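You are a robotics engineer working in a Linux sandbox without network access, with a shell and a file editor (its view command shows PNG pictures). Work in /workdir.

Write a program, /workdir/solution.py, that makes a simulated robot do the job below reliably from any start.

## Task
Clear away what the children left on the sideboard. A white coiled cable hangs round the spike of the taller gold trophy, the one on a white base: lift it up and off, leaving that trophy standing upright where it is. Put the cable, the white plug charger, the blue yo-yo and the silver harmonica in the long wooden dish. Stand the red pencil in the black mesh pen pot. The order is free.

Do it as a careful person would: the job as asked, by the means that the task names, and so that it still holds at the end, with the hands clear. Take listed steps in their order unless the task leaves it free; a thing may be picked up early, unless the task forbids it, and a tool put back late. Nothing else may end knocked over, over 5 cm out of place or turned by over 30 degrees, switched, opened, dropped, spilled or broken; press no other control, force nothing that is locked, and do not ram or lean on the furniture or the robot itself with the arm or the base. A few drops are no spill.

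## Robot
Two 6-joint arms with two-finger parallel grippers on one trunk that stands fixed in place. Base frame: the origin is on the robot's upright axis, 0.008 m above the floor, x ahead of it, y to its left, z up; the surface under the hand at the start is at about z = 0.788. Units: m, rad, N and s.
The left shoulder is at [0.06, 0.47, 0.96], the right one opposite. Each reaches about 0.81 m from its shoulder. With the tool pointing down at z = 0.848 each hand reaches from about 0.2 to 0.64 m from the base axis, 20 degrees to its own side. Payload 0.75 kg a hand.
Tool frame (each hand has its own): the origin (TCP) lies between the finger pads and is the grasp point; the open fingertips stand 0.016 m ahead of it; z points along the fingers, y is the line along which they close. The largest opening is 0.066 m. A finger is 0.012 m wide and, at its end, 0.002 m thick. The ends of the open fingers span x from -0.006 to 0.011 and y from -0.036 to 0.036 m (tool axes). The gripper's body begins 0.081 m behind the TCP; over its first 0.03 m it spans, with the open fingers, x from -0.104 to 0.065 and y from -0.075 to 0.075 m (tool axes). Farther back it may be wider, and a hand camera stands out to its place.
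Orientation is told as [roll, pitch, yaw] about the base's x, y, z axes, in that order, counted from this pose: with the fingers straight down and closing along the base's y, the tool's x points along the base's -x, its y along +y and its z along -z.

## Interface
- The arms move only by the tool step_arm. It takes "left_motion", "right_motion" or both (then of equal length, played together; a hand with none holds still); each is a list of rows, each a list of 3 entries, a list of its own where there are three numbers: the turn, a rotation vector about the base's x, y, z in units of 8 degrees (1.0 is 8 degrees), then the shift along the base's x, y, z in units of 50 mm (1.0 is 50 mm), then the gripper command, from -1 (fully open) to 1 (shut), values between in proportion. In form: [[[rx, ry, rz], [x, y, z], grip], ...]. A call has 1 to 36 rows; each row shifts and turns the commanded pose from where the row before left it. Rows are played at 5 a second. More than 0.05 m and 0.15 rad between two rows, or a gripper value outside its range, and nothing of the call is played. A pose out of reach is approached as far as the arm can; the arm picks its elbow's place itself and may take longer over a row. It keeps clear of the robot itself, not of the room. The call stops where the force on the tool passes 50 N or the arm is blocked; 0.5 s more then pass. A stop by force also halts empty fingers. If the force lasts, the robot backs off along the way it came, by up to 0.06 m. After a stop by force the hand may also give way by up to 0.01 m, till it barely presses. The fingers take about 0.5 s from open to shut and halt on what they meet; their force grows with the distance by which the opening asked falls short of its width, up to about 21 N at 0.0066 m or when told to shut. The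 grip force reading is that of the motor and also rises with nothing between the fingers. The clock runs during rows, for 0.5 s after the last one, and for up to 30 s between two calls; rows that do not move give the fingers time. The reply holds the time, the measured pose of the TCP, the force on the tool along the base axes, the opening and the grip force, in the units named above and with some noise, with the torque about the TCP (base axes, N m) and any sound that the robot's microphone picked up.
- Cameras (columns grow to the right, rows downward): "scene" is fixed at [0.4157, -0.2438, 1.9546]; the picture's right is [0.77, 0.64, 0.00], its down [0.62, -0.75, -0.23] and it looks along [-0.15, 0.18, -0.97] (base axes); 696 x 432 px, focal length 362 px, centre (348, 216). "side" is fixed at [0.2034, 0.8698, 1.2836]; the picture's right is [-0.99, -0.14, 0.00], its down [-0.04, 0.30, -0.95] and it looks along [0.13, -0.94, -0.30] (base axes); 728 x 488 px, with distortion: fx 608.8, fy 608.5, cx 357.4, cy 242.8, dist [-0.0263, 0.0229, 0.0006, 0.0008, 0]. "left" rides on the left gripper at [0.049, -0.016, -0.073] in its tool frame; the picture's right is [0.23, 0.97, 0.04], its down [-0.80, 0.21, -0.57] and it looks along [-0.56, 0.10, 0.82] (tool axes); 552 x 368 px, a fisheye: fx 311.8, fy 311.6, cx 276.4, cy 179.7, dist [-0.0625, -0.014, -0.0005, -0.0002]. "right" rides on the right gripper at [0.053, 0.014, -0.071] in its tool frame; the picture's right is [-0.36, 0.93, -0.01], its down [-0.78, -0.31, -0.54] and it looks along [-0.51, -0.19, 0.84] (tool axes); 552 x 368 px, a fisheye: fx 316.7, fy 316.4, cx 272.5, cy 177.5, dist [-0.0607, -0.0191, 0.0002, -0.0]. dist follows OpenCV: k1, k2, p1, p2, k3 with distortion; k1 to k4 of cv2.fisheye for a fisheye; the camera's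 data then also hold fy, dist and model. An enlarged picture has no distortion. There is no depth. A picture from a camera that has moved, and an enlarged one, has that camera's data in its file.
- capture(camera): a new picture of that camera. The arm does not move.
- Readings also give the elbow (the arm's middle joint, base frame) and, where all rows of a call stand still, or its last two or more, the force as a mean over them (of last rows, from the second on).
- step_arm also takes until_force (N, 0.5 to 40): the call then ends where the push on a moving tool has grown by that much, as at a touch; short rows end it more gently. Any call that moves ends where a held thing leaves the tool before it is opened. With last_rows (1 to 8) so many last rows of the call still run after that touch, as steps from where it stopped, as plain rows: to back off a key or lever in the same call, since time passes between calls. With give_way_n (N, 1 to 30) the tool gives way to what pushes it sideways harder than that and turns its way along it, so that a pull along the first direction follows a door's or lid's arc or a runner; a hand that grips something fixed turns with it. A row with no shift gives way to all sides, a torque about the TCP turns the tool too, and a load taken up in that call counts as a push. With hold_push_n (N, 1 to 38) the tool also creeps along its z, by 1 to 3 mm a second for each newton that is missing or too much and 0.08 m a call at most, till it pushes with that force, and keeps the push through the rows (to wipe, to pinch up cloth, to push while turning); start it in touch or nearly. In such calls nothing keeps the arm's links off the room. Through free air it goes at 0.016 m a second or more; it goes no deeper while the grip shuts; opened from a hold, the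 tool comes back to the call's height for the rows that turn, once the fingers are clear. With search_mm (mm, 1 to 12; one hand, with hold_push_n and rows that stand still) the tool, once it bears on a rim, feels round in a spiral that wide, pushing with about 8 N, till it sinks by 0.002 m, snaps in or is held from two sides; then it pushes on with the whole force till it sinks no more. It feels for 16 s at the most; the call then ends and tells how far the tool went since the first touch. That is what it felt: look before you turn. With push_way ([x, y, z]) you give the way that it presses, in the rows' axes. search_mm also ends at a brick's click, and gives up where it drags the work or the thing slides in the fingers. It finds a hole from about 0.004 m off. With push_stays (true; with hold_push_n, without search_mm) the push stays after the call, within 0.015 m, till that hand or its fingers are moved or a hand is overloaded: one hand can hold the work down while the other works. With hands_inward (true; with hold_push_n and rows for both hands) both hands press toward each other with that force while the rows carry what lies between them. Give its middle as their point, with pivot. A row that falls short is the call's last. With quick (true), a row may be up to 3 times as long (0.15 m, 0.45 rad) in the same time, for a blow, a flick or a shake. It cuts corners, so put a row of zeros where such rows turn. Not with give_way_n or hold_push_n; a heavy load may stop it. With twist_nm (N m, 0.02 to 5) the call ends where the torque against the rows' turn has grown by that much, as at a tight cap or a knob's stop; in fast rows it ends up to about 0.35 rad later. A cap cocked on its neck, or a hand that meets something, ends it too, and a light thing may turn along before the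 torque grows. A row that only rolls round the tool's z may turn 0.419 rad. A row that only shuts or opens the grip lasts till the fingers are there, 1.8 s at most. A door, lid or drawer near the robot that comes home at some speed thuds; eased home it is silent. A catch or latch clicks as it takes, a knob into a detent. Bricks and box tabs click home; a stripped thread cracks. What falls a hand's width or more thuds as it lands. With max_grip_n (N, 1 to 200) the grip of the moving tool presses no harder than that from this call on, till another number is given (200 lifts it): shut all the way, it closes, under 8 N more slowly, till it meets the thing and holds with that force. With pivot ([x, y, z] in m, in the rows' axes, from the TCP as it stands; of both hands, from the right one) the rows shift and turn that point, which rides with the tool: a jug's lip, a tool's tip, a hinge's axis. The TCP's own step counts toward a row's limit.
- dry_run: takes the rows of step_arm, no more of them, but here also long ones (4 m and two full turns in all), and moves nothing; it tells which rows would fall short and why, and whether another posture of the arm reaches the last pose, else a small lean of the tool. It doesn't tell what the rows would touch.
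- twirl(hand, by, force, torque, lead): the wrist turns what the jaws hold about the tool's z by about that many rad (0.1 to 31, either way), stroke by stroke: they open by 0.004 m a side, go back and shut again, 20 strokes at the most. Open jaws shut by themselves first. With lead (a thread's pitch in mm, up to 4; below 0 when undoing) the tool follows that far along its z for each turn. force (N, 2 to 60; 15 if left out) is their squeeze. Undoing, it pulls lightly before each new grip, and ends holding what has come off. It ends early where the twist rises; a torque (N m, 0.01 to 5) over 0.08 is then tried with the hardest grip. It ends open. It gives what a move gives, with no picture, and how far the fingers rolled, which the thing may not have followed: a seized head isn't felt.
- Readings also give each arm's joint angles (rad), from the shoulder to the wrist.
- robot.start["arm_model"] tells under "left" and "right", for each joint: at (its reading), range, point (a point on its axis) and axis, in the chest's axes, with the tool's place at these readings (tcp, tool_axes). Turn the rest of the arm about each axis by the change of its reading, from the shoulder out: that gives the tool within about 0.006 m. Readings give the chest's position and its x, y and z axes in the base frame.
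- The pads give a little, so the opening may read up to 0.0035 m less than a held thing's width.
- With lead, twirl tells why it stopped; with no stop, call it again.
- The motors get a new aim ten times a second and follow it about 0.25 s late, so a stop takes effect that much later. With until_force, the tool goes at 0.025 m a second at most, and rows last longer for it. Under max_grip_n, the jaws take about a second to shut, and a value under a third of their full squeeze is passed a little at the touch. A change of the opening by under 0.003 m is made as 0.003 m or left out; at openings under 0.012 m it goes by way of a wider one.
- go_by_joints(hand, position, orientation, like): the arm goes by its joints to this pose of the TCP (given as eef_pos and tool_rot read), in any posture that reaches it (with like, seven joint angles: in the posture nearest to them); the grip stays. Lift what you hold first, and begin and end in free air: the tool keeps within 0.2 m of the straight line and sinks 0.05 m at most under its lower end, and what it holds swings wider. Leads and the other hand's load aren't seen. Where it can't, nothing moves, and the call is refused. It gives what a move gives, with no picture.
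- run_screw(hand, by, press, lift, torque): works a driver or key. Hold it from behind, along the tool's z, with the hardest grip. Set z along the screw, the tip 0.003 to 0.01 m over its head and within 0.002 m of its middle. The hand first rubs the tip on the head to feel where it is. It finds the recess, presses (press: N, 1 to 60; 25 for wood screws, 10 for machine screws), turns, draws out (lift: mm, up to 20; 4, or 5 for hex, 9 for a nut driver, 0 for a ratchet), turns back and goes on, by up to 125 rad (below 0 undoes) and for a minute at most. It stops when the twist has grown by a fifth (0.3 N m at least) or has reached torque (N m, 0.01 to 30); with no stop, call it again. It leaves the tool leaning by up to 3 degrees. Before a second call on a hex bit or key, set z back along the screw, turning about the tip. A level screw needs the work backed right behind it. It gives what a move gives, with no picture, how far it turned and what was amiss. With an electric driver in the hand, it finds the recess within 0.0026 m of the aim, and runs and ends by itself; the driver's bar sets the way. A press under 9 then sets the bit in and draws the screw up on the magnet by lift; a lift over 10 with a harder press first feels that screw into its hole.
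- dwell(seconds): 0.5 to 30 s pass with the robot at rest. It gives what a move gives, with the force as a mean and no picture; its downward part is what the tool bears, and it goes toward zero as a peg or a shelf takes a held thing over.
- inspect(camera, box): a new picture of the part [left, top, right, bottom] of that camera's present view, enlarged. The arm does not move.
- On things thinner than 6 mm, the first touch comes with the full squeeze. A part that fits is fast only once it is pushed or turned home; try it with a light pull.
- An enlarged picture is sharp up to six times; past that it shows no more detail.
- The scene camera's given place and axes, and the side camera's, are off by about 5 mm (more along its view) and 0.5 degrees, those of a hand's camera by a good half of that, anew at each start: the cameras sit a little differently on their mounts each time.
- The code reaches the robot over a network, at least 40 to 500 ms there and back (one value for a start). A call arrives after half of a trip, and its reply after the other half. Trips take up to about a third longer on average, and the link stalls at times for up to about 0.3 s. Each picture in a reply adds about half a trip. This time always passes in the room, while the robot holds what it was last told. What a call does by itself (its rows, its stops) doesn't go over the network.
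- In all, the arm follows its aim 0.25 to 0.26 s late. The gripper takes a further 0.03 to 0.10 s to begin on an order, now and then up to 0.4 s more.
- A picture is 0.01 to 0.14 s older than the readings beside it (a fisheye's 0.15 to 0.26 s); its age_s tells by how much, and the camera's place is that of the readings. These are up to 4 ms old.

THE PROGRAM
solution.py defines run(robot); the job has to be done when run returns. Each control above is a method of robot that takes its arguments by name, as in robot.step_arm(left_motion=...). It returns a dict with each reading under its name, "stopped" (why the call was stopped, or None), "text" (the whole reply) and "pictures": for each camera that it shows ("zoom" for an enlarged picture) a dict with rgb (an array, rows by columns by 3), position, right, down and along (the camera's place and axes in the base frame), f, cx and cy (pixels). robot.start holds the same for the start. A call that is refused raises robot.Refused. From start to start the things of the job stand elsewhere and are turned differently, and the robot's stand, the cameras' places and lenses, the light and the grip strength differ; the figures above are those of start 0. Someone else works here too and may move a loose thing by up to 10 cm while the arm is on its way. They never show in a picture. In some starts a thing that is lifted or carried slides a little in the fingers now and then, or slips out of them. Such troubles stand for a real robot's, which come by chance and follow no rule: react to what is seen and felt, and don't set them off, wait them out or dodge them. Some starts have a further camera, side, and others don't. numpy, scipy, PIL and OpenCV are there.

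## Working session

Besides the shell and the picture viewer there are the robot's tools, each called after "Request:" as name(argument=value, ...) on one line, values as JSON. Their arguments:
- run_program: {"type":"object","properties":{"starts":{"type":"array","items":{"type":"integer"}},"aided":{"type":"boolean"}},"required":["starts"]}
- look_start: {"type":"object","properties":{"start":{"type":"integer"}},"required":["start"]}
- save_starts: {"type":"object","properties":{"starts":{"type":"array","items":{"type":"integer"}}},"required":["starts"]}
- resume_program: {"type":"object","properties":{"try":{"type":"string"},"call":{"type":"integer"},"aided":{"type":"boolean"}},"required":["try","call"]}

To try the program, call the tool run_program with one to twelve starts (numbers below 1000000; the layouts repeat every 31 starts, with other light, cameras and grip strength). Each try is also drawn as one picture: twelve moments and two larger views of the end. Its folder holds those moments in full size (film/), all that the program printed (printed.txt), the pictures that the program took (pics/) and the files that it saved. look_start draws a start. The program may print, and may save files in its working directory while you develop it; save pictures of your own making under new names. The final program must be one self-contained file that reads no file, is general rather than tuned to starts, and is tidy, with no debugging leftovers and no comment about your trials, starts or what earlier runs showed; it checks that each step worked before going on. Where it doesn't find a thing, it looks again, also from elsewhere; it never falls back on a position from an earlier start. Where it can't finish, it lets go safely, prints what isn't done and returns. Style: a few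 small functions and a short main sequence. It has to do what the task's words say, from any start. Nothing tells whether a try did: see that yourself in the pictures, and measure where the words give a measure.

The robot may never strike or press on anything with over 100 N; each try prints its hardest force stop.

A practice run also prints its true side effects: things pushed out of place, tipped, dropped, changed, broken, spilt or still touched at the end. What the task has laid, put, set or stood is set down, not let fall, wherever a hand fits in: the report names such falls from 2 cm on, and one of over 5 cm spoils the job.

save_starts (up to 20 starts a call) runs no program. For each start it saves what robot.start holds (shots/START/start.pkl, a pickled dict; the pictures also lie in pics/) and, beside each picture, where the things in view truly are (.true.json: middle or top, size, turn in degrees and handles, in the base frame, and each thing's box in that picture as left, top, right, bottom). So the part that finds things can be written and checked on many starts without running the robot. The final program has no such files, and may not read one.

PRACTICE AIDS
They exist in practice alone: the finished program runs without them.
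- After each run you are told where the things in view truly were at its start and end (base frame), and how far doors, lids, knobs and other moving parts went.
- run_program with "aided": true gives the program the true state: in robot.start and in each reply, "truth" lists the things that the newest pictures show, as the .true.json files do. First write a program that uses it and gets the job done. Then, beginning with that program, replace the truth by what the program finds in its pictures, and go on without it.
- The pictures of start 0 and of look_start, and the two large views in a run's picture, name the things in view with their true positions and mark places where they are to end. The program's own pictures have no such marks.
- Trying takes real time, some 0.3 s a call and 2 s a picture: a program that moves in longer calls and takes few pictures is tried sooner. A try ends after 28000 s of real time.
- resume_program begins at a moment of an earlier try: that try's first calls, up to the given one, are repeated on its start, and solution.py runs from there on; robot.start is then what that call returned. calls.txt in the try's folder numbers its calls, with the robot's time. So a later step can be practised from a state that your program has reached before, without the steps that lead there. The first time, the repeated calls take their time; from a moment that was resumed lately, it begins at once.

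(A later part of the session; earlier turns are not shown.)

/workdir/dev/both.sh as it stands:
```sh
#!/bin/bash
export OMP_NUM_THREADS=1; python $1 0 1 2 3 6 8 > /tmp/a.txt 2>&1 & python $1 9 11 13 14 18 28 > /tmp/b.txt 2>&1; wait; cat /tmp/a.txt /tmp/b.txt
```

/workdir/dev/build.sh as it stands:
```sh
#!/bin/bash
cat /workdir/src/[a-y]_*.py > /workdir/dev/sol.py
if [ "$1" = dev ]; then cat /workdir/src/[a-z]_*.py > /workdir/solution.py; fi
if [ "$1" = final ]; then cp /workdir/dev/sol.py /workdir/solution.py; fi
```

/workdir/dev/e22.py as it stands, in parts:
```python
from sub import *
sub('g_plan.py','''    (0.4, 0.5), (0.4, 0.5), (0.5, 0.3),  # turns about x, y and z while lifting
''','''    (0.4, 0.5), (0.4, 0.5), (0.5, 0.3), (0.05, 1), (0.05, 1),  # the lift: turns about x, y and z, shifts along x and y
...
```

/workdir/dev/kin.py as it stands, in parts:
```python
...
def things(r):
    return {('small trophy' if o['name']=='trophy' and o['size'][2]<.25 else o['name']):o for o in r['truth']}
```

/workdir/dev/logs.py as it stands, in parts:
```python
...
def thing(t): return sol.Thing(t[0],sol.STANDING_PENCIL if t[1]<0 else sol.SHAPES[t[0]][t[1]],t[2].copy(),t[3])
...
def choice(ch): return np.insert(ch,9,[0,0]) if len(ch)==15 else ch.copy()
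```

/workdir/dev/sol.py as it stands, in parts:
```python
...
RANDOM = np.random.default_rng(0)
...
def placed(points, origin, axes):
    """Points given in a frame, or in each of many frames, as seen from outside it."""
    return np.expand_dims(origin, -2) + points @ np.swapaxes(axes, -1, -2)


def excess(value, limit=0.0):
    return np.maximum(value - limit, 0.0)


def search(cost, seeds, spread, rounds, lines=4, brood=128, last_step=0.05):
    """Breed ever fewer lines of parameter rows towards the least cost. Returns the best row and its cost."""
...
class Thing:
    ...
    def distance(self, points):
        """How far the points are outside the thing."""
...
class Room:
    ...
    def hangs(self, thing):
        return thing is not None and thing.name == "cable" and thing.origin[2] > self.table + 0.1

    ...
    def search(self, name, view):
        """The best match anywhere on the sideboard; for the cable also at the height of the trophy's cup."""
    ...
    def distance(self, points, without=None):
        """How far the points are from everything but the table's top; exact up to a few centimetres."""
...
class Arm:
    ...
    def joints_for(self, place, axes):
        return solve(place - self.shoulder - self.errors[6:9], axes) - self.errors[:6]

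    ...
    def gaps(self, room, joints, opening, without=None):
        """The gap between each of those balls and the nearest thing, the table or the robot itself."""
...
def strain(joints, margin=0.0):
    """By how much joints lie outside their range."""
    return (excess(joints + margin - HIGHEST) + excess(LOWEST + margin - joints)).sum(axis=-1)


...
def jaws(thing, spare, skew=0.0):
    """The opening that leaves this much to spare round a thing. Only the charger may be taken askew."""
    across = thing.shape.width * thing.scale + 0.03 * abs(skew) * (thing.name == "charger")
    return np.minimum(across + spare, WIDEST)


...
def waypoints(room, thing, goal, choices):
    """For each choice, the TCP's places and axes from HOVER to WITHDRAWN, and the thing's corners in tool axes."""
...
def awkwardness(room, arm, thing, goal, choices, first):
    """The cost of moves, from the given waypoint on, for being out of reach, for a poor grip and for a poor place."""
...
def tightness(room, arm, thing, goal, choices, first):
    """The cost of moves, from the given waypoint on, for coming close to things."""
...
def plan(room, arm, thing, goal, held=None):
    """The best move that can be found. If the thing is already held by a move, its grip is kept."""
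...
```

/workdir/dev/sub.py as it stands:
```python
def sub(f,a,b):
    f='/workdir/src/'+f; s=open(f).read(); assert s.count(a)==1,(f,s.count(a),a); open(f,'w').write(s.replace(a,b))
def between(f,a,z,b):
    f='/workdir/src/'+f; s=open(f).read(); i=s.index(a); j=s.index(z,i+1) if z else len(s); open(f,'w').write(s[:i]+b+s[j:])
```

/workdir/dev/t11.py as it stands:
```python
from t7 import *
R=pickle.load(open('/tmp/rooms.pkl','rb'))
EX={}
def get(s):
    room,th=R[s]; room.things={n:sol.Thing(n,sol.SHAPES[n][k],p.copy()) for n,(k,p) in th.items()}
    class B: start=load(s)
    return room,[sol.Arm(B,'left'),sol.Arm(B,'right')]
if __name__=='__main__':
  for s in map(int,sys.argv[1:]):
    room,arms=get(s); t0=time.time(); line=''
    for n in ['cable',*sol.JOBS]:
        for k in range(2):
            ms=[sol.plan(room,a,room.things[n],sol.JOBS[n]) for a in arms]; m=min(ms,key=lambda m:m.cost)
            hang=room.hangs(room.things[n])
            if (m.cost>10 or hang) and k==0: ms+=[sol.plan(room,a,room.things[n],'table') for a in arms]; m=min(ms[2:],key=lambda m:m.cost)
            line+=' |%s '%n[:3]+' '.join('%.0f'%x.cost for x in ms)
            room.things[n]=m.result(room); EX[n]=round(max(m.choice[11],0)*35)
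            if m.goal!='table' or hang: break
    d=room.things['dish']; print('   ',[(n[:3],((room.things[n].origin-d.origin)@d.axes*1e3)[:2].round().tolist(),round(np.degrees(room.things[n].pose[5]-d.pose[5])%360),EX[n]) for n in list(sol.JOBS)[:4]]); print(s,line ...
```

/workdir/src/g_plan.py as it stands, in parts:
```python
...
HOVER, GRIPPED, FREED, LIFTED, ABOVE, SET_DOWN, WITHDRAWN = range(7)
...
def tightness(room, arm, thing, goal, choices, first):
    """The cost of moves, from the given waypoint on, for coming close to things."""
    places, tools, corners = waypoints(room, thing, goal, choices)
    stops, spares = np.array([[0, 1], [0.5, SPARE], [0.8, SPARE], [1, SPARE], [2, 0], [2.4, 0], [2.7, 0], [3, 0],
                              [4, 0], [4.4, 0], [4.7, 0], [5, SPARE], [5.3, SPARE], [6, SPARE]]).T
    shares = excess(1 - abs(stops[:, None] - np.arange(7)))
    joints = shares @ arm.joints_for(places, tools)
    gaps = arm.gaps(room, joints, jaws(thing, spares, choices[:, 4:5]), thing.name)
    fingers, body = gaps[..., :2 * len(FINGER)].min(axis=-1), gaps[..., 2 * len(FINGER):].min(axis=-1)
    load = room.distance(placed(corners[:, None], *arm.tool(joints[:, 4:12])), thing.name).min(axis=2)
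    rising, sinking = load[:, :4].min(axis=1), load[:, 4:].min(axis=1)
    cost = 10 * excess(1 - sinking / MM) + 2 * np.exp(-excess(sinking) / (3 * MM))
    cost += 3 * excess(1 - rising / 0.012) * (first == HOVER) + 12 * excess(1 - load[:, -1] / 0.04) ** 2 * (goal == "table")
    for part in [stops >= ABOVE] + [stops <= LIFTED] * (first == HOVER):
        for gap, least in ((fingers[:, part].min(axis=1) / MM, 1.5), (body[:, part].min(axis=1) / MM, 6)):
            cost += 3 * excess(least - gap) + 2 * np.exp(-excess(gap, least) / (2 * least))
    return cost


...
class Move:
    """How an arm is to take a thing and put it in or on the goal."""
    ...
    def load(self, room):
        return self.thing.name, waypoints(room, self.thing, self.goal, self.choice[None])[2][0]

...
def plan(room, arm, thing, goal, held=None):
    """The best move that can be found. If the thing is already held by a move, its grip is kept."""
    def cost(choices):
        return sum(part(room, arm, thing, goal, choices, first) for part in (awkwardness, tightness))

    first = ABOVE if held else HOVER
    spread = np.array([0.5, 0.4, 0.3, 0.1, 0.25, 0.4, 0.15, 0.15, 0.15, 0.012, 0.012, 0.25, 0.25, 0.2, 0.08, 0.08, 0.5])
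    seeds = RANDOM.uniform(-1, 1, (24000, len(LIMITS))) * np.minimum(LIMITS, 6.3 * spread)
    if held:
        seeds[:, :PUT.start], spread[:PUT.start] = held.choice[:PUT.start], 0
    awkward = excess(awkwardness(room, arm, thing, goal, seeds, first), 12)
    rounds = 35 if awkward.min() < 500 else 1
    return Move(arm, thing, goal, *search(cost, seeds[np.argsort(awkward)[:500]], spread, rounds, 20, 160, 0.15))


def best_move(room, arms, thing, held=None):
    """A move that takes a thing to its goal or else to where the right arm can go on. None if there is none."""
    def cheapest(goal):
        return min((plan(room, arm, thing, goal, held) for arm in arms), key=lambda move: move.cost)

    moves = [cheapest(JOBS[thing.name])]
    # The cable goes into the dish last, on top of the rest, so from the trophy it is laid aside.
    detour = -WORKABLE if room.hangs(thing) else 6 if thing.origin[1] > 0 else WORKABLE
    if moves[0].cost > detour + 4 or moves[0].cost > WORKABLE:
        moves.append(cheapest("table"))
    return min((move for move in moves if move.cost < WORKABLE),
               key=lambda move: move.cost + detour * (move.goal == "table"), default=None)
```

```bash
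cd /workdir/dev && python3 -c "
from sub import *
sub('d_room.py','> 1.4).sum() > 40','> 0.8).sum() > 12')" && sed -i 's/m.choice\[11\]/m.choice[13]/' t11.py && ./build.sh dev && python3 smoke.py 2>&1 | grep -i -A8 "error\|Traceback" | head; ./both.sh t11.py | grep -v '^   '
```

```text
0  |cab 25 3929 10 4125 |yo- 25 1 |cha 32 3 |har 1175 1 |cab 32 8 |pen 1351 2 32s
1  |cab 27 7678 5 7213 |yo- 10 874 4 893 |yo- 10 2 |cha 16 82 4 86 |cha 18 3 |har 25 1 |cab 17 5 |pen 2 2 53s
2  |cab 44 3259 11 3478 |yo- 8 1 |cha 23 1 |har 27 2 |cab 23 7 |pen 5 2 35s
3  |cab 14 1246 14 947 |yo- 6 2 |cha 65 11 12 15 |cha 22 1 |har 26 3 |cab 13 6 |pen 2 2 49s
6  |cab 13 8930 5 9113 |yo- 6 6 |cha 23 12 4 14 |cha 18 3 |har 1538 3 |cab 14 6 |pen 1420 2 41s
8  |cab 17 9 6 10 |yo- 6 2 |cha 21 9 |har 18 1 |cab 13 5 |pen 7 3 42s
9  |cab 2573 6670 13 7081 |yo- 1770 2 |cha 1885 722 4 229 |cha 1698 2 |har 1482 3 |cab 2381 6 |pen 6 4 30s
11  |cab 24 6601 5 6897 |yo- 13 4 |cha 26 130 4 138 |cha 22 3 |har 31 2 |cab 56 6 |pen 2 5 49s
13  |cab 2725 1861 5 1174 |yo- 2176 4 |cha 2648 3 |har 3545 2 |cab 2512 6 |pen 1927 2 21s
14  |cab 731 9045 4 8528 |yo- 1231 181 4 185 |yo- 1160 2 |cha 1570 2 |har 4434 2 |cab 1841 5 |pen 3762 2 27s
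18  |cab 862 331 18 654 |yo- 476 3 |cha 69 3 |har 55 2 |cab 646 6 |pen 1347 2 26s
28  |cab 20 382 15 475 |yo- 5 1 |cha 15 5 |har 36 1 |cab 15 6 |pen 2946 3 33s
```

```bash
cd /workdir/dev && cat > why.py <<'E'
import sol,numpy as np
def why(room,m):
    np.set_printoptions(precision=2,suppress=True,linewidth=200)
    c=m.choice[None]; a=m.arm; P,T,C=sol.waypoints(room,m.thing,m.goal,c); J=a.joints_for(P,T)[0]
    print(a.side,m.thing.name,m.goal,'cost %.1f awk %.1f tight %.1f'%(m.cost,sol.awkwardness(room,a,m.thing,m.goal,c,0)[0],sol.tightness(room,a,m.thing,m.goal,c,0)[0]),m.choice)
    g=a.gaps(room,J,sol.jaws(m.thing,np.array([1,.014,0,0,0,.014,.014]),m.choice[4]),m.thing.name); n=2*len(sol.FINGER)
    print('  strain',sol.strain(J,.03),'elbow',J[:,2],'cam',(1+T[0,[0,4],2]@a.mount[1][:,2]))
    print('  fingers',(g[:,:n].min(1)*1e3).round(),'body',(g[:,n:].min(1)*1e3).round(),'load',(room.distance(sol.placed(C[0],P[0],T[0]),m.thing.name).min(1)*1e3).round()[1:6],'put',P[0,5])
E
cat > t25.py <<'E'
from t11 import *
from why import why
for s in map(int,sys.argv[1:]):
    room,arms=get(s)
    for k in range(2): why(room,sol.plan(room,arms[0],room.things['cable'],'table'))
E
python3 t25.py 18 28 9 3
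```

```text
left cable table cost 18.1 awk 5.7 tight 12.4 [-1.97  0.18 -1.05 -0.24 -0.16 -0.11 -0.24 -0.15  0.09 -0.    0.02 -0.55 -0.22  0.1   0.21 -0.18  3.7 ]
  strain [0. 0. 0. 0. 0. 0. 0.] elbow [1.44 1.5  1.38 1.19 1.42 1.44 1.55] cam [0.03 0.01]
  fingers [13. -1.  4. 33. 64. 30. 79.] body [21. 26. 21. 84. 42. 32. 42.] load [ 3. 18. 29. 54. 27.] put [ 0.35 -0.08  0.83]
left cable table cost 18.5 awk 5.9 tight 12.5 [-0.1  -0.29 -1.05  0.29  0.13 -0.03 -0.18 -0.19  0.04  0.03 -0.03 -0.75 -0.3   0.04  0.17 -0.1   1.92]
  strain [0. 0. 0. 0. 0. 0. 0.] elbow [1.83 1.81 1.69 1.41 1.17 1.19 1.31] cam [0.16 0.03]
  fingers [15. -1.  5. 33. 60. 26. 66.] body [70. 35. 33. 85. 22. 25. 37.] load [ 3. 18. 29. 36. 23.] put [ 0.37 -0.09  0.83]
left cable table cost 15.2 awk 8.8 tight 6.3 [ 2.03 -0.02 -0.98  0.29 -0.05 -0.02 -0.2  -0.04  0.08 -0.01  0.   -0.81  0.48 -0.04 -0.1  -0.13 -1.63]
  strain [0. 0. 0. 0. 0. 0. 0.] elbow [1.54 1.52 1.39 0.94 1.45 1.47 1.36] cam [0.1  0.01]
  fingers [13.  2.  5. 31. 54. 16. 54.] body [66. 32. 30. 77. 43. 24. 35.] load [-2. -2. 31. 52. 40.] put [0.34 0.14 0.82]
left cable table cost 18.3 awk 12.1 tight 6.2 [ 1.8  -0.07 -1.02  0.28 -0.    0.02 -0.08 -0.12 -0.08  0.   -0.    0.44  0.52 -0.35 -0.03  0.16  1.66]
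  strain [0. 0. 0. 0. 0. 0. 0.] elbow [1.61 1.57 1.45 1.06 1.81 1.83 1.86] cam [0.09 0.04]
  fingers [14.  2.  4. 33. 63. 22. 73.] body [68. 35. 31. 81. 44. 27. 55.] load [-2. -2. 31. 40. 37.] put [0.49 0.21 0.82]
left cable table cost 13.2 awk 7.7 tight 5.4 [-2.01 -0.14 -1.05  0.22  0.04 -0.02 -0.12 -0.23 -0.1  -0.    0.01 -0.13  0.18 -0.13  0.14  0.09 -1.67]
  strain [0. 0. 0. 0. 0. 0. 0.] elbow [1.72 1.71 1.61 1.44 1.63 1.65 1.73] cam [0.1  0.01]
  fingers [13.  2.  6. 34. 71. 31. 85.] body [56. 26. 23. 84. 57. 30. 67.] load [-4.  1. 30. 40. 37.] put [0.49 0.09 0.83]
left cable table cost 14.1 awk 8.1 tight 6.0 [ 2.5   0.04 -0.92 -0.28  0.02  0.16 -0.16 -0.3   0.04  0.01 -0.01 -0.34  0.22 -0.02  0.11  0.06 -1.18]
  strain [0. 0. 0. 0. 0. 0. 0.] elbow [1.14 1.26 1.13 1.04 1.59 1.61 1.63] cam [0.06 0.  ]
  fingers [14.  2.  5. 33. 59. 29. 84.] body [20. 18. 12. 79. 55. 34. 61.] load [-4.  1. 30. 39. 37.] put [0.42 0.09 0.83]
left cable table cost 19.2 awk 7.3 tight 11.8 [-0.31  0.41 -1.02 -0.21 -0.09  0.58 -0.04 -0.08  0.17  0.03 -0.01 -0.44 -0.14 -0.33  0.24  0.24  2.03]
  strain [0. 0. 0. 0. 0. 0. 0.] elbow [0.93 1.21 1.2  0.72 1.32 1.35 1.4 ] cam [0.13 0.02]
  fingers [ 9.  0. 10. 33. 46. 12. 60.] body [43. 21. 25. 65. 40. 23. 51.] load [-6. 20. 32.  8. 15.] put [ 0.33 -0.05  0.83]
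left cable table cost 13.5 awk 9.5 tight 4.1 [-2.85 -0.12 -1.05  0.22  0.06 -0.24  0.    0.03  0.22  0.02  0.01  0.47 -0.02 -0.35 -0.2   0.22  0.25]
  strain [0. 0. 0. 0. 0. 0. 0.] elbow [0.81 1.13 1.16 1.04 0.85 0.9  0.89] cam [0.14 0.04]
  fingers [ 9.  6.  5. 29. 66. 30. 75.] body [35.  6.  7. 83. 31. 32. 27.] load [-6. 20. 32. 27. 28.] put [0.47 0.02 0.84]
```

```bash
cd /workdir/dev && cat > e24.py <<'E'
from sub import *
sub('g_plan.py','''    cost += 3 * excess(1 - rising / 0.012) * (first == HOVER) + 12 * excess(1 - load[:, -1] / 0.04) ** 2 * (goal == "table")
''','''    if first == HOVER and not room.hangs(thing):
        cost += 3 * excess(1 - rising / 0.012)
    if goal == "table":
        cost += 12 * excess(1 - load[:, -1] / 0.04) ** 2
''')
between('g_plan.py','''    rounds = 35 if''','''

def best_move''','''    seeds, rounds = seeds[np.argsort(awkward)[:500]], 35 if awkward.min() < 500 else 1
    for _ in range(3):
        choice, least = search(cost, seeds, spread, rounds, 20, 160, 0.15)
        if not 9 < least < 100:
            break
        seeds = np.vstack([choice, RANDOM.permutation(seeds)[::2]])
    return Move(arm, thing, goal, choice, least)
''')
E
python3 e24.py && ./build.sh dev && python3 t25.py 3 | grep cost | cut -c1-60
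```

```text
left cable table cost 15.0 awk 8.5 tight 6.4 [-0.29  0.06 -1
left cable table cost 12.2 awk 3.9 tight 8.3 [-3.04 -0.05 -1
```

Request:
run_program(starts=[32,33,65,37,39,40,48,49,59,30,16,22], aided=true)

```text
start 32: the program ran to its end; ended at 547 s after 267 calls; force stops 0; side effects: none; picture: runs/012_start32/film.png
truly, at the start (base frame, m): coiled cable middle [0.398, 0.427, 0.99], turned -156.0 degrees; carved wooden dish middle [0.588, -0.131, 0.811], turned -115.0 degrees; plug charger middle [0.388, 0.242, 0.8], turned 102.0 degrees; yo-yo middle [0.463, 0.227, 0.804], turned -126.0 degrees; harmonica middle [0.289, -0.003, 0.797], turned -114.0 degrees; coloured pencil middle [0.443, 0.069, 0.791], turned -86.0 degrees; pen pot middle [0.344, -0.24, 0.836], turned 29.0 degrees; trophy middle [0.434, 0.444, 0.945], turned -154.0 degrees; television middle [0.484, -0.782, 1.04], turned -86.0 degrees
truly, at the end (base frame, m): coiled cable middle [0.579, -0.178, 0.826], turned 70.0 degrees; carved wooden dish middle [0.59, -0.124, 0.811], turned -114.0 degrees; plug charger middle [0.606, -0.122, 0.809], turned 167.0 degrees; yo-yo middle [0.603, -0.054, 0.813], turned -168.0 degrees; harmonica middle [0.562, -0.168, 0.806], turned 101.0 degrees; coloured pencil middle [0.345, -0.216, 0.862], turned 171.0 degrees; pen pot middle [0.344, -0.24, 0.836], turned 29.0 degrees; trophy middle [0.433, 0.443, 0.945], turned -154.0 degrees
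truly, parts that move: disc player power button slides from 0 (shut) to 3 (open) mm: -0 at the start, -0 to -0 on the way, -0 at the end; disc player play button slides from 0 (shut) to 3 (open) mm: -0 at the start, -0 to -0 on the way, -0 at the end; disc player eject button slides from 0 (shut) to 3 (open) mm: -0 at the start, -0 to -0 on the way, -0 at the end; sideboard second sliding door slides from 0 (shut) to 580 (open) mm: 0 at the start, 0 to 0 on the way, 0 at the end
l:cab>tab l:yo->dis l:cha>tab r:cha>dis r:har>dis r:cab>dis r:pen>pen

start 33: the program ran to its end; ended at 487 s after 244 calls; force stops 0; side effects: none; picture: runs/012_start33/film.png
truly, at the start (base frame, m): coiled cable middle [0.498, 0.222, 1.004], turned 144.0 degrees; carved wooden dish middle [0.527, -0.2, 0.809], turned -91.0 degrees; plug charger middle [0.38, -0.008, 0.798], turned -102.0 degrees; yo-yo middle [0.295, 0.016, 0.805], turned -114.0 degrees; harmonica middle [0.376, -0.154, 0.796], turned -32.0 degrees; coloured pencil middle [0.414, -0.074, 0.789], turned -92.0 degrees; pen pot middle [0.359, -0.282, 0.835], turned -3.0 degrees; trophy middle [0.506, 0.218, 0.948], turned 144.0 degrees; disc player power button middle [0.386, 0.486, 0.816], slid to -0.0 (shut 0.0, open 0.003); disc player play button middle [0.387, 0.52, 0.816], slid to -0.0 (shut 0.0, open 0.003); disc player eject button middle [0.391, 0.607, 0.816], slid to -0.0 (shut 0.0, open 0.003); disc player middle [0.504, 0.631, 0.814], turned -92.0 degrees
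truly, at the end (base frame, m): coiled cable middle [0.541, -0.258, 0.823], turned 89.0 degrees; carved wooden dish middle [0.527, -0.206, 0.809], turned -90.0 degrees; plug charger middle [0.525, -0.192, 0.806], turned 131.0 degrees; yo-yo middle [0.526, -0.139, 0.814], turned 175.0 degrees; harmonica middle [0.52, -0.253, 0.805], turned 119.0 degrees; coloured pencil middle [0.358, -0.271, 0.854], turned 159.0 degrees; pen pot middle [0.359, -0.282, 0.835], turned -3.0 degrees; trophy middle [0.505, 0.218, 0.948], turned 144.0 degrees
truly, parts that move: disc player power button slides from 0 (shut) to 3 (open) mm: -0 at the start, -0 to -0 on the way, -0 at the end; disc player play button slides from 0 (shut) to 3 (open) mm: -0 at the start, -0 to -0 on the way, -0 at the end; disc player eject button slides from 0 (shut) to 3 (open) mm: -0 at the start, -0 to -0 on the way, -0 at the end; sliding window catch slides from 0 (shut) to 20 (open) mm: 20 at the start, 20 to 20 on the way, 20 at the end
l:cab>tab r:yo->dis r:cha>dis r:har>dis r:cab>dis r:pen>pen

start 65: the program ran to its end; ended at 662 s after 274 calls; force stops 0; side effects: none; picture: runs/012_start65/film.png
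truly, at the start (base frame, m): coiled cable middle [0.391, 0.224, 1.024]; carved wooden dish middle [0.435, -0.208, 0.829], turned -101.0 degrees; plug charger middle [0.555, 0.105, 0.816], turned -83.0 degrees; yo-yo middle [0.366, 0.099, 0.822], turned 174.0 degrees; harmonica middle [0.297, -0.011, 0.814], turned -95.0 degrees; coloured pencil middle [0.428, 0.0, 0.808], turned -94.0 degrees; pen pot middle [0.262, -0.14, 0.853], turned -10.0 degrees; trophy middle [0.396, 0.232, 0.969], turned -139.0 degrees; framed certificate middle [0.626, 0.141, 0.926], turned -87.0 degrees
truly, at the end (base frame, m): coiled cable middle [0.448, -0.234, 0.833]; carved wooden dish middle [0.437, -0.21, 0.829], turned -99.0 degrees; plug charger middle [0.577, 0.125, 0.816], turned -68.0 degrees; yo-yo middle [0.462, -0.137, 0.831], turned -138.0 degrees; harmonica middle [0.421, -0.261, 0.824], turned 112.0 degrees; coloured pencil middle [0.262, -0.118, 0.879], turned 174.0 degrees; pen pot middle [0.262, -0.14, 0.853], turned -10.0 degrees; trophy middle [0.397, 0.232, 0.969], turned -139.0 degrees
truly, parts that move: disc player power button slides from 0 (shut) to 3 (open) mm: -0 at the start, -0 to -0 on the way, -0 at the end; disc player play button slides from 0 (shut) to 3 (open) mm: -0 at the start, -0 to -0 on the way, -0 at the end; sliding window catch slides from 0 (shut) to 20 (open) mm: 20 at the start, 20 to 20 on the way, 20 at the end; sideboard second sliding door slides from 0 (shut) to 580 (open) mm: 0 at the start, 0 to 0 on the way, 0 at the end
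Not done: the charger is not in the dish.
l:cab>tab r:yo->dis r:cha>dis FAIL NOPLAN:cha r:har>dis r:cab>dis r:pen>pen NOPLAN:cha NOPLAN:cha NOPLAN:cha NOPLAN:cha NOPLAN:cha NOPLAN:cha

start 37: the program ran to its end; ended at 595 s after 262 calls; force stops 0; side effects: none; picture: runs/012_start37/film.png
truly, at the start (base frame, m): coiled cable middle [0.546, 0.381, 1.031]; carved wooden dish middle [0.592, -0.098, 0.827], turned -100.0 degrees; plug charger middle [0.551, 0.107, 0.816], turned 71.0 degrees; yo-yo middle [0.336, 0.22, 0.82], turned 168.0 degrees; harmonica middle [0.422, -0.158, 0.814], turned 49.0 degrees; coloured pencil middle [0.445, 0.005, 0.807], turned -92.0 degrees; pen pot middle [0.38, -0.32, 0.853], turned -136.0 degrees; trophy middle [0.553, 0.384, 0.974], turned -166.0 degrees; disc player eject button middle [0.418, 0.686, 0.834], slid to -0.0 (shut 0.0, open 0.003); disc player play button middle [0.414, 0.599, 0.834], slid to -0.0 (shut 0.0, open 0.003); disc tray middle [0.496, 0.781, 0.828], slid to 0.0 (shut 0.0, open 0.148); disc player middle [0.53, 0.71, 0.832], turned -92.0 degrees
truly, at the end (base frame, m): coiled cable middle [0.572, -0.156, 0.836]; carved wooden dish middle [0.592, -0.098, 0.827], turned -100.0 degrees; plug charger middle [0.598, -0.082, 0.825], turned 27.0 degrees; yo-yo middle [0.598, -0.024, 0.829], turned 124.0 degrees; harmonica middle [0.588, -0.147, 0.823], turned 53.0 degrees; coloured pencil middle [0.37, -0.321, 0.871], turned 45.0 degrees; pen pot middle [0.379, -0.32, 0.853], turned -136.0 degrees; trophy middle [0.553, 0.383, 0.974], turned -166.0 degrees
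truly, parts that move: disc player eject button slides from 0 (shut) to 3 (open) mm: -0 at the start, -0 to -0 on the way, -0 at the end; disc player play button slides from 0 (shut) to 3 (open) mm: -0 at the start, -0 to -0 on the way, -0 at the end; disc tray slides from 0 (shut) to 148 (open) mm: 0 at the start, 0 to 0 on the way, 0 at the end; disc player power button slides from 0 (shut) to 3 (open) mm: -0 at the start, -0 to -0 on the way, -0 at the end; sliding window catch slides from 0 (shut) to 20 (open) mm: 20 at the start, 20 to 20 on the way, 20 at the end; louvred window shutter slides from 0 (shut) to 560 (open) mm: 0 at the start, 0 to 0 on the way, 0 at the end
l:cab>tab r:yo->dis r:cha>dis r:har>dis r:cab>dis r:pen>pen

start 39: the program ran to its end; ended at 657 s after 272 calls; force stops 0; side effects: none; picture: runs/012_start39/film.png
truly, at the start (base frame, m): coiled cable middle [0.402, 0.16, 1.033]; carved wooden dish middle [0.55, -0.109, 0.824], turned -91.0 degrees; plug charger middle [0.499, 0.083, 0.811], turned -33.0 degrees; yo-yo middle [0.287, 0.092, 0.817], turned 138.0 degrees; harmonica middle [0.323, -0.146, 0.811], turned 112.0 degrees; coloured pencil middle [0.424, -0.012, 0.803], turned -90.0 degrees; pen pot middle [0.306, -0.299, 0.849], turned 13.0 degrees; trophy middle [0.391, 0.161, 0.975], turned -6.0 degrees; disc player eject button middle [0.374, 0.668, 0.83], slid to -0.0 (shut 0.0, open 0.003); disc player play button middle [0.374, 0.581, 0.83], slid to -0.0 (shut 0.0, open 0.003); disc player power button middle [0.374, 0.546, 0.83], slid to -0.0 (shut 0.0, open 0.003); disc player middle [0.486, 0.695, 0.828], turned -90.0 degrees; disc tray middle [0.449, 0.765, 0.824], slid to 0.0 (shut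 0.0, open 0.148)
truly, at the end (base frame, m): coiled cable middle [0.539, -0.167, 0.835]; carved wooden dish middle [0.55, -0.108, 0.824], turned -90.0 degrees; plug charger middle [0.547, -0.094, 0.82], turned 1.0 degrees; yo-yo middle [0.537, -0.038, 0.826], turned 32.0 degrees; harmonica middle [0.548, -0.159, 0.82], turned 135.0 degrees; coloured pencil middle [0.303, -0.289, 0.868], turned 149.0 degrees; pen pot middle [0.307, -0.299, 0.849], turned 13.0 degrees; trophy middle [0.391, 0.161, 0.975], turned -6.0 degrees
truly, parts that move: disc player eject button slides from 0 (shut) to 3 (open) mm: -0 at the start, -0 to -0 on the way, -0 at the end; disc player play button slides from 0 (shut) to 3 (open) mm: -0 at the start, -0 to -0 on the way, -0 at the end; disc player power button slides from 0 (shut) to 3 (open) mm: -0 at the start, -0 to -0 on the way, -0 at the end; disc tray slides from 0 (shut) to 148 (open) mm: 0 at the start, 0 to 0 on the way, 0 at the end; sideboard second sliding door slides from 0 (shut) to 580 (open) mm: 0 at the start, 0 to 0 on the way, 0 at the end
l:cab>tab r:yo->dis r:cha>dis FAIL r:cha>dis r:har>dis r:cab>dis r:pen>pen

start 40: the program ran to its end; ended at 579 s after 258 calls; force stops 0; side effects: none; picture: runs/012_start40/film.png
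truly, at the start (base frame, m): coiled cable middle [0.595, 0.278, 1.02]; carved wooden dish middle [0.673, -0.24, 0.814], turned -84.0 degrees; plug charger middle [0.61, 0.098, 0.803], turned -10.0 degrees; yo-yo middle [0.374, 0.004, 0.809], turned 176.0 degrees; harmonica middle [0.382, -0.13, 0.801], turned 87.0 degrees; coloured pencil middle [0.502, -0.055, 0.794], turned -83.0 degrees; pen pot middle [0.467, -0.175, 0.84], turned -13.0 degrees; trophy middle [0.589, 0.286, 0.963], turned -62.0 degrees; disc player eject button middle [0.372, 0.615, 0.821], slid to -0.0 (shut 0.0, open 0.003); disc player play button middle [0.382, 0.528, 0.821], slid to -0.0 (shut 0.0, open 0.003); disc tray middle [0.435, 0.721, 0.815], slid to 0.0 (shut 0.0, open 0.148); disc player power button middle [0.386, 0.494, 0.821], slid to -0.0 (shut 0.0, open 0.003); disc player middle [0.48, 0.655, 0.819], turned -83.0 degrees
truly, at the end (base frame, m): coiled cable middle [0.679, -0.273, 0.827]; carved wooden dish middle [0.673, -0.24, 0.814], turned -84.0 degrees; plug charger middle [0.66, -0.238, 0.811], turned -136.0 degrees; yo-yo middle [0.659, -0.168, 0.818], turned 139.0 degrees; harmonica middle [0.682, -0.287, 0.81], turned -122.0 degrees; coloured pencil middle [0.486, -0.168, 0.864], turned 156.0 degrees; pen pot middle [0.467, -0.175, 0.84], turned -13.0 degrees; trophy middle [0.588, 0.287, 0.963], turned -62.0 degrees
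truly, parts that move: disc player eject button slides from 0 (shut) to 3 (open) mm: -0 at the start, -0 to -0 on the way, -0 at the end; disc player play button slides from 0 (shut) to 3 (open) mm: -0 at the start, -0 to -0 on the way, -0 at the end; disc tray slides from 0 (shut) to 148 (open) mm: 0 at the start, 0 to 0 on the way, 0 at the end; disc player power button slides from 0 (shut) to 3 (open) mm: -0 at the start, -0 to -0 on the way, -0 at the end; sliding window catch slides from 0 (shut) to 20 (open) mm: 20 at the start, 20 to 20 on the way, 20 at the end; louvred window shutter slides from 0 (shut) to 560 (open) mm: 0 at the start, 0 to 0 on the way, 0 at the end; sideboard second sliding door slides from 0 (shut) to 580 (open) mm: 0 at the start, 0 to 0 on the way, 0 at the end
l:cab>tab r:yo->dis l:cha>tab r:cha>dis r:har>dis r:cab>dis r:pen>pen

start 48: the program ran to its end; ended at 621 s after 309 calls; force stops 0; side effects: none; picture: runs/012_start48/film.png
truly, at the start (base frame, m): coiled cable middle [0.554, 0.346, 1.034]; carved wooden dish middle [0.567, -0.038, 0.828], turned -97.0 degrees; plug charger middle [0.493, 0.226, 0.816], turned 120.0 degrees; yo-yo middle [0.341, 0.317, 0.821], turned -30.0 degrees; harmonica middle [0.377, 0.039, 0.814], turned 15.0 degrees; coloured pencil middle [0.478, 0.098, 0.807], turned -94.0 degrees; pen pot middle [0.344, -0.217, 0.853], turned -4.0 degrees; trophy middle [0.564, 0.35, 0.976], turned -166.0 degrees; disc player play button middle [0.471, 0.693, 0.834], slid to -0.0 (shut 0.0, open 0.003); disc player power button middle [0.468, 0.658, 0.834], slid to -0.0 (shut 0.0, open 0.003); disc player eject button middle [0.478, 0.78, 0.834], slid to -0.0 (shut 0.0,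 open 0.003)
truly, at the end (base frame, m): coiled cable middle [0.559, -0.063, 0.849]; carved wooden dish middle [0.568, -0.04, 0.828], turned -99.0 degrees; plug charger middle [0.567, -0.042, 0.826], turned -5.0 degrees; yo-yo middle [0.581, 0.034, 0.83], turned -180.0 degrees; harmonica middle [0.568, -0.096, 0.831], turned 44.0 degrees; coloured pencil middle [0.354, -0.21, 0.872], turned 152.0 degrees; pen pot middle [0.344, -0.217, 0.853], turned -4.0 degrees; trophy middle [0.556, 0.36, 0.976], turned -155.0 degrees
truly, parts that move: disc player play button slides from 0 (shut) to 3 (open) mm: -0 at the start, -0 to -0 on the way, -0 at the end; disc player power button slides from 0 (shut) to 3 (open) mm: -0 at the start, -0 to -0 on the way, -0 at the end; disc player eject button slides from 0 (shut) to 3 (open) mm: -0 at the start, -0 to -0 on the way, -0 at the end; sliding window catch slides from 0 (shut) to 20 (open) mm: 20 at the start, 20 to 20 on the way, 20 at the end
l:cab>tab l:yo->dis l:cha>dis FAIL l:cha>dis r:har>dis r:cab>dis l:pen>pen r:pen>pen

start 49: the program ran to its end; ended at 581 s after 310 calls; force stops 0; side effects: none; picture: runs/012_start49/film.png
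truly, at the start (base frame, m): coiled cable middle [0.471, 0.107, 1.013]; carved wooden dish middle [0.602, -0.243, 0.812], turned 92.0 degrees; plug charger middle [0.39, 0.094, 0.801], turned 149.0 degrees; yo-yo middle [0.343, 0.179, 0.806], turned -69.0 degrees; harmonica middle [0.405, -0.204, 0.799], turned -44.0 degrees; coloured pencil middle [0.449, -0.06, 0.793], turned -91.0 degrees; pen pot middle [0.38, -0.317, 0.838], turned 135.0 degrees; trophy middle [0.482, 0.111, 0.957], turned -168.0 degrees; disc player eject button middle [0.403, 0.62, 0.819], slid to -0.0 (shut 0.0, open 0.003); disc tray middle [0.478, 0.718, 0.814], slid to 0.0 (shut 0.0, open 0.148); disc player middle [0.515, 0.647, 0.817], turned -91.0 degrees
truly, at the end (base frame, m): coiled cable middle [0.599, -0.268, 0.825]; carved wooden dish middle [0.605, -0.243, 0.812], turned 91.0 degrees; plug charger middle [0.593, -0.226, 0.809], turned 43.0 degrees; yo-yo middle [0.594, -0.175, 0.815], turned -118.0 degrees; harmonica middle [0.615, -0.281, 0.808], turned 70.0 degrees; coloured pencil middle [0.391, -0.317, 0.857], turned 131.0 degrees; pen pot middle [0.381, -0.317, 0.838], turned 135.0 degrees; trophy middle [0.482, 0.111, 0.957], turned -168.0 degrees
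truly, parts that move: disc player eject button slides from 0 (shut) to 3 (open) mm: -0 at the start, -0 to -0 on the way, -0 at the end; disc tray slides from 0 (shut) to 148 (open) mm: 0 at the start, 0 to 0 on the way, 0 at the end; disc player power button slides from 0 (shut) to 3 (open) mm: -0 at the start, -0 to -0 on the way, -0 at the end; disc player play button slides from 0 (shut) to 3 (open) mm: -0 at the start, -0 to -0 on the way, -0 at the end; sliding window catch slides from 0 (shut) to 20 (open) mm: 20 at the start, 20 to 20 on the way, 20 at the end
l:cab>tab r:yo->dis l:cha>tab r:cha>dis r:har>dis r:cab>dis r:pen>pen

start 59: the program ran to its end; ended at 934 s after 412 calls; force stops 0; side effects: top drawer usb cable does not stay where it was left; picture: runs/012_start59/film.png
truly, at the start (base frame, m): coiled cable middle [0.524, 0.084, 1.018]; carved wooden dish middle [0.529, -0.144, 0.812], turned -92.0 degrees; plug charger middle [0.413, 0.125, 0.801], turned -121.0 degrees; yo-yo middle [0.301, -0.011, 0.807], turned 170.0 degrees; harmonica middle [0.296, -0.189, 0.8], turned -35.0 degrees; coloured pencil middle [0.434, -0.029, 0.792], turned -91.0 degrees; pen pot middle [0.375, -0.384, 0.838], turned 35.0 degrees; trophy middle [0.533, 0.087, 0.961], turned -172.0 degrees; disc player eject button middle [0.4, 0.652, 0.819], slid to -0.0 (shut 0.0, open 0.003); disc player play button middle [0.397, 0.565, 0.819], slid to -0.0 (shut 0.0, open 0.003); disc player power button middle [0.396, 0.53, 0.819], slid to -0.0 (shut 0.0, open 0.003); disc tray middle [0.477, 0.748, 0.813], slid to 0.0 (shut 0.0, open 0.148); disc player middle [0.512, 0.677, 0.817], turned -91.0 degrees; disc player plug middle [0.708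, 0.614, 0.855], turned -91.0 degrees; disc player cord middle [0.659, 0.576, 0.797]
truly, at the end (base frame, m): coiled cable middle [0.523, -0.205, 0.825]; carved wooden dish middle [0.532, -0.144, 0.812], turned -90.0 degrees; plug charger middle [0.515, -0.145, 0.81], turned -163.0 degrees; yo-yo middle [0.529, -0.076, 0.816], turned 89.0 degrees; harmonica middle [0.54, -0.195, 0.808], turned -117.0 degrees; coloured pencil middle [0.377, -0.394, 0.856], turned -9.0 degrees; pen pot middle [0.375, -0.384, 0.838], turned 35.0 degrees; trophy middle [0.535, 0.085, 0.961], turned -172.0 degrees
truly, parts that move: disc player eject button slides from 0 (shut) to 3 (open) mm: -0 at the start, -0 to -0 on the way, -0 at the end; disc player play button slides from 0 (shut) to 3 (open) mm: -0 at the start, -0 to -0 on the way, -0 at the end; disc player power button slides from 0 (shut) to 3 (open) mm: -0 at the start, -0 to -0 on the way, -0 at the end; disc tray slides from 0 (shut) to 148 (open) mm: 0 at the start, 0 to 0 on the way, 0 at the end; sliding window catch slides from 0 (shut) to 20 (open) mm: 20 at the start, 20 to 20 on the way, 20 at the end; sideboard second sliding door slides from 0 (shut) to 580 (open) mm: 0 at the start, 0 to 0 on the way, 0 at the end
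NOPLAN:cab l:cab>tab r:yo->dis FAIL r:yo->dis r:cha>dis r:har>dis r:cab>dis NOPLAN:pen NOPLAN:pen NOPLAN:pen NOPLAN:pen r:pen>pen

start 30: the program ran to its end; ended at 502 s after 245 calls; force stops 0; side effects: none; picture: runs/012_start30/film.png
truly, at the start (base frame, m): coiled cable middle [0.526, 0.248, 1.003], turned 55.0 degrees; carved wooden dish middle [0.581, -0.121, 0.823], turned 80.0 degrees; plug charger middle [0.418, 0.159, 0.813], turned 120.0 degrees; yo-yo middle [0.277, 0.071, 0.817], turned -105.0 degrees; harmonica middle [0.292, -0.081, 0.811], turned -112.0 degrees; coloured pencil middle [0.424, 0.043, 0.803], turned -88.0 degrees; pen pot middle [0.31, -0.245, 0.849], turned -122.0 degrees; trophy middle [0.504, 0.217, 0.957], turned 56.0 degrees; disc player power button middle [0.354, 0.599, 0.83], slid to -0.0 (shut 0.0, open 0.003); disc player play button middle [0.352, 0.634, 0.83], slid to -0.0 (shut 0.0, open 0.003); television middle [0.437, -0.809, 1.052], turned -88.0 degrees; disc player eject button middle [0.35, 0.721, 0.83], slid to -0.0 (shut 0.0, open 0.003); trophy middle [0.637, 0.348, 0.894], turned -88.0 degrees
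truly, at the end (base frame, m): coiled cable middle [0.586, -0.172, 0.839], turned 67.0 degrees; carved wooden dish middle [0.581, -0.121, 0.823], turned 80.0 degrees; plug charger middle [0.603, -0.112, 0.821], turned 34.0 degrees; yo-yo middle [0.59, -0.045, 0.826], turned 132.0 degrees; harmonica middle [0.57, -0.163, 0.82], turned -62.0 degrees; coloured pencil middle [0.311, -0.234, 0.867], turned -169.0 degrees; pen pot middle [0.31, -0.245, 0.849], turned -122.0 degrees; trophy middle [0.497, 0.207, 0.957], turned 45.0 degrees
truly, parts that move: disc player power button slides from 0 (shut) to 3 (open) mm: -0 at the start, -0 to -0 on the way, -0 at the end; disc player play button slides from 0 (shut) to 3 (open) mm: -0 at the start, -0 to -0 on the way, -0 at the end; disc player eject button slides from 0 (shut) to 3 (open) mm: -0 at the start, -0 to -0 on the way, -0 at the end; sliding window catch slides from 0 (shut) to 20 (open) mm: 20 at the start, 20 to 20 on the way, 20 at the end
l:cab>tab r:yo->dis r:cha>dis r:har>dis r:cab>dis r:pen>pen

start 16: the program ran to its end; ended at 536 s after 242 calls; force stops 0; side effects: none; picture: runs/012_start16/film.png
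truly, at the start (base frame, m): coiled cable middle [0.442, 0.203, 1.012], turned -79.0 degrees; carved wooden dish middle [0.597, -0.226, 0.823], turned -74.0 degrees; plug charger middle [0.372, 0.035, 0.814], turned 169.0 degrees; yo-yo middle [0.353, 0.137, 0.82], turned 113.0 degrees; harmonica middle [0.334, -0.064, 0.811], turned 114.0 degrees; coloured pencil middle [0.477, -0.012, 0.804], turned -85.0 degrees; pen pot middle [0.402, -0.214, 0.85], turned -49.0 degrees; trophy middle [0.435, 0.241, 0.964], turned -79.0 degrees; disc player power button middle [0.379, 0.54, 0.831], slid to -0.0 (shut 0.0, open 0.003); disc player play button middle [0.377, 0.575, 0.831], slid to -0.0 (shut 0.0, open 0.003); disc player eject button middle [0.37, 0.662, 0.831], slid to -0.0 (shut 0.0, open 0.003); disc player middle [0.479, 0.699, 0.829], turned -85.0 degrees
truly, at the end (base frame, m): coiled cable middle [0.62, -0.262, 0.839], turned -61.0 degrees; carved wooden dish middle [0.597, -0.227, 0.823], turned -74.0 degrees; plug charger middle [0.593, -0.218, 0.822], turned 130.0 degrees; yo-yo middle [0.585, -0.157, 0.828], turned -2.0 degrees; harmonica middle [0.601, -0.275, 0.82], turned 134.0 degrees; coloured pencil middle [0.403, -0.204, 0.868], turned -175.0 degrees; pen pot middle [0.402, -0.214, 0.85], turned -49.0 degrees; trophy middle [0.434, 0.242, 0.964], turned -76.0 degrees
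truly, parts that move: disc player power button slides from 0 (shut) to 3 (open) mm: -0 at the start, -0 to -0 on the way, -0 at the end; disc player play button slides from 0 (shut) to 3 (open) mm: -0 at the start, -0 to -0 on the way, -0 at the end; disc player eject button slides from 0 (shut) to 3 (open) mm: -0 at the start, -0 to -0 on the way, -0 at the end; sliding window catch slides from 0 (shut) to 20 (open) mm: 20 at the start, 20 to 20 on the way, 20 at the end; sideboard second sliding door slides from 0 (shut) to 580 (open) mm: 0 at the start, 0 to 0 on the way, 0 at the end
l:cab>tab r:yo->dis r:cha>dis r:har>dis r:cab>dis r:pen>pen

start 22: the program ran to its end; ended at 517 s after 269 calls; force stops 0; side effects: none; picture: runs/012_start22/film.png
truly, at the start (base frame, m): coiled cable middle [0.496, 0.17, 1.017]; carved wooden dish middle [0.569, -0.095, 0.822], turned -79.0 degrees; plug charger middle [0.399, 0.243, 0.81], turned -175.0 degrees; yo-yo middle [0.369, 0.076, 0.815], turned -18.0 degrees; harmonica middle [0.357, -0.119, 0.809], turned 136.0 degrees; coloured pencil middle [0.433, -0.004, 0.802], turned -88.0 degrees; pen pot middle [0.362, -0.256, 0.847], turned 132.0 degrees; trophy middle [0.505, 0.163, 0.962], turned 140.0 degrees; disc player eject button middle [0.36, 0.674, 0.828], slid to -0.0 (shut 0.0, open 0.003); disc player play button middle [0.362, 0.588, 0.828], slid to -0.0 (shut 0.0, open 0.003); disc player power button middle [0.364, 0.553, 0.828], slid to -0.0 (shut 0.0, open 0.003); disc tray middle [0.431, 0.775, 0.823], slid to 0.0 (shut 0.0, open 0.148); disc player middle [0.471, 0.706, 0.826], turned -88.0 degrees
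truly, at the end (base frame, m): coiled cable middle [0.566, -0.159, 0.834]; carved wooden dish middle [0.568, -0.096, 0.822], turned -79.0 degrees; plug charger middle [0.569, -0.088, 0.819], turned 111.0 degrees; yo-yo middle [0.546, -0.027, 0.825], turned -10.0 degrees; harmonica middle [0.571, -0.151, 0.818], turned 135.0 degrees; coloured pencil middle [0.356, -0.247, 0.866], turned 158.0 degrees; pen pot middle [0.362, -0.256, 0.847], turned 132.0 degrees; trophy middle [0.505, 0.163, 0.962], turned 140.0 degrees
truly, parts that move: disc player eject button slides from 0 (shut) to 3 (open) mm: -0 at the start, -0 to -0 on the way, -0 at the end; disc player play button slides from 0 (shut) to 3 (open) mm: -0 at the start, -0 to -0 on the way, -0 at the end; disc player power button slides from 0 (shut) to 3 (open) mm: -0 at the start, -0 to -0 on the way, -0 at the end; disc tray slides from 0 (shut) to 148 (open) mm: 0 at the start, 0 to 0 on the way, 0 at the end
l:cab>tab r:yo->dis l:cha>tab r:cha>dis r:har>dis r:cab>dis r:pen>pen
```

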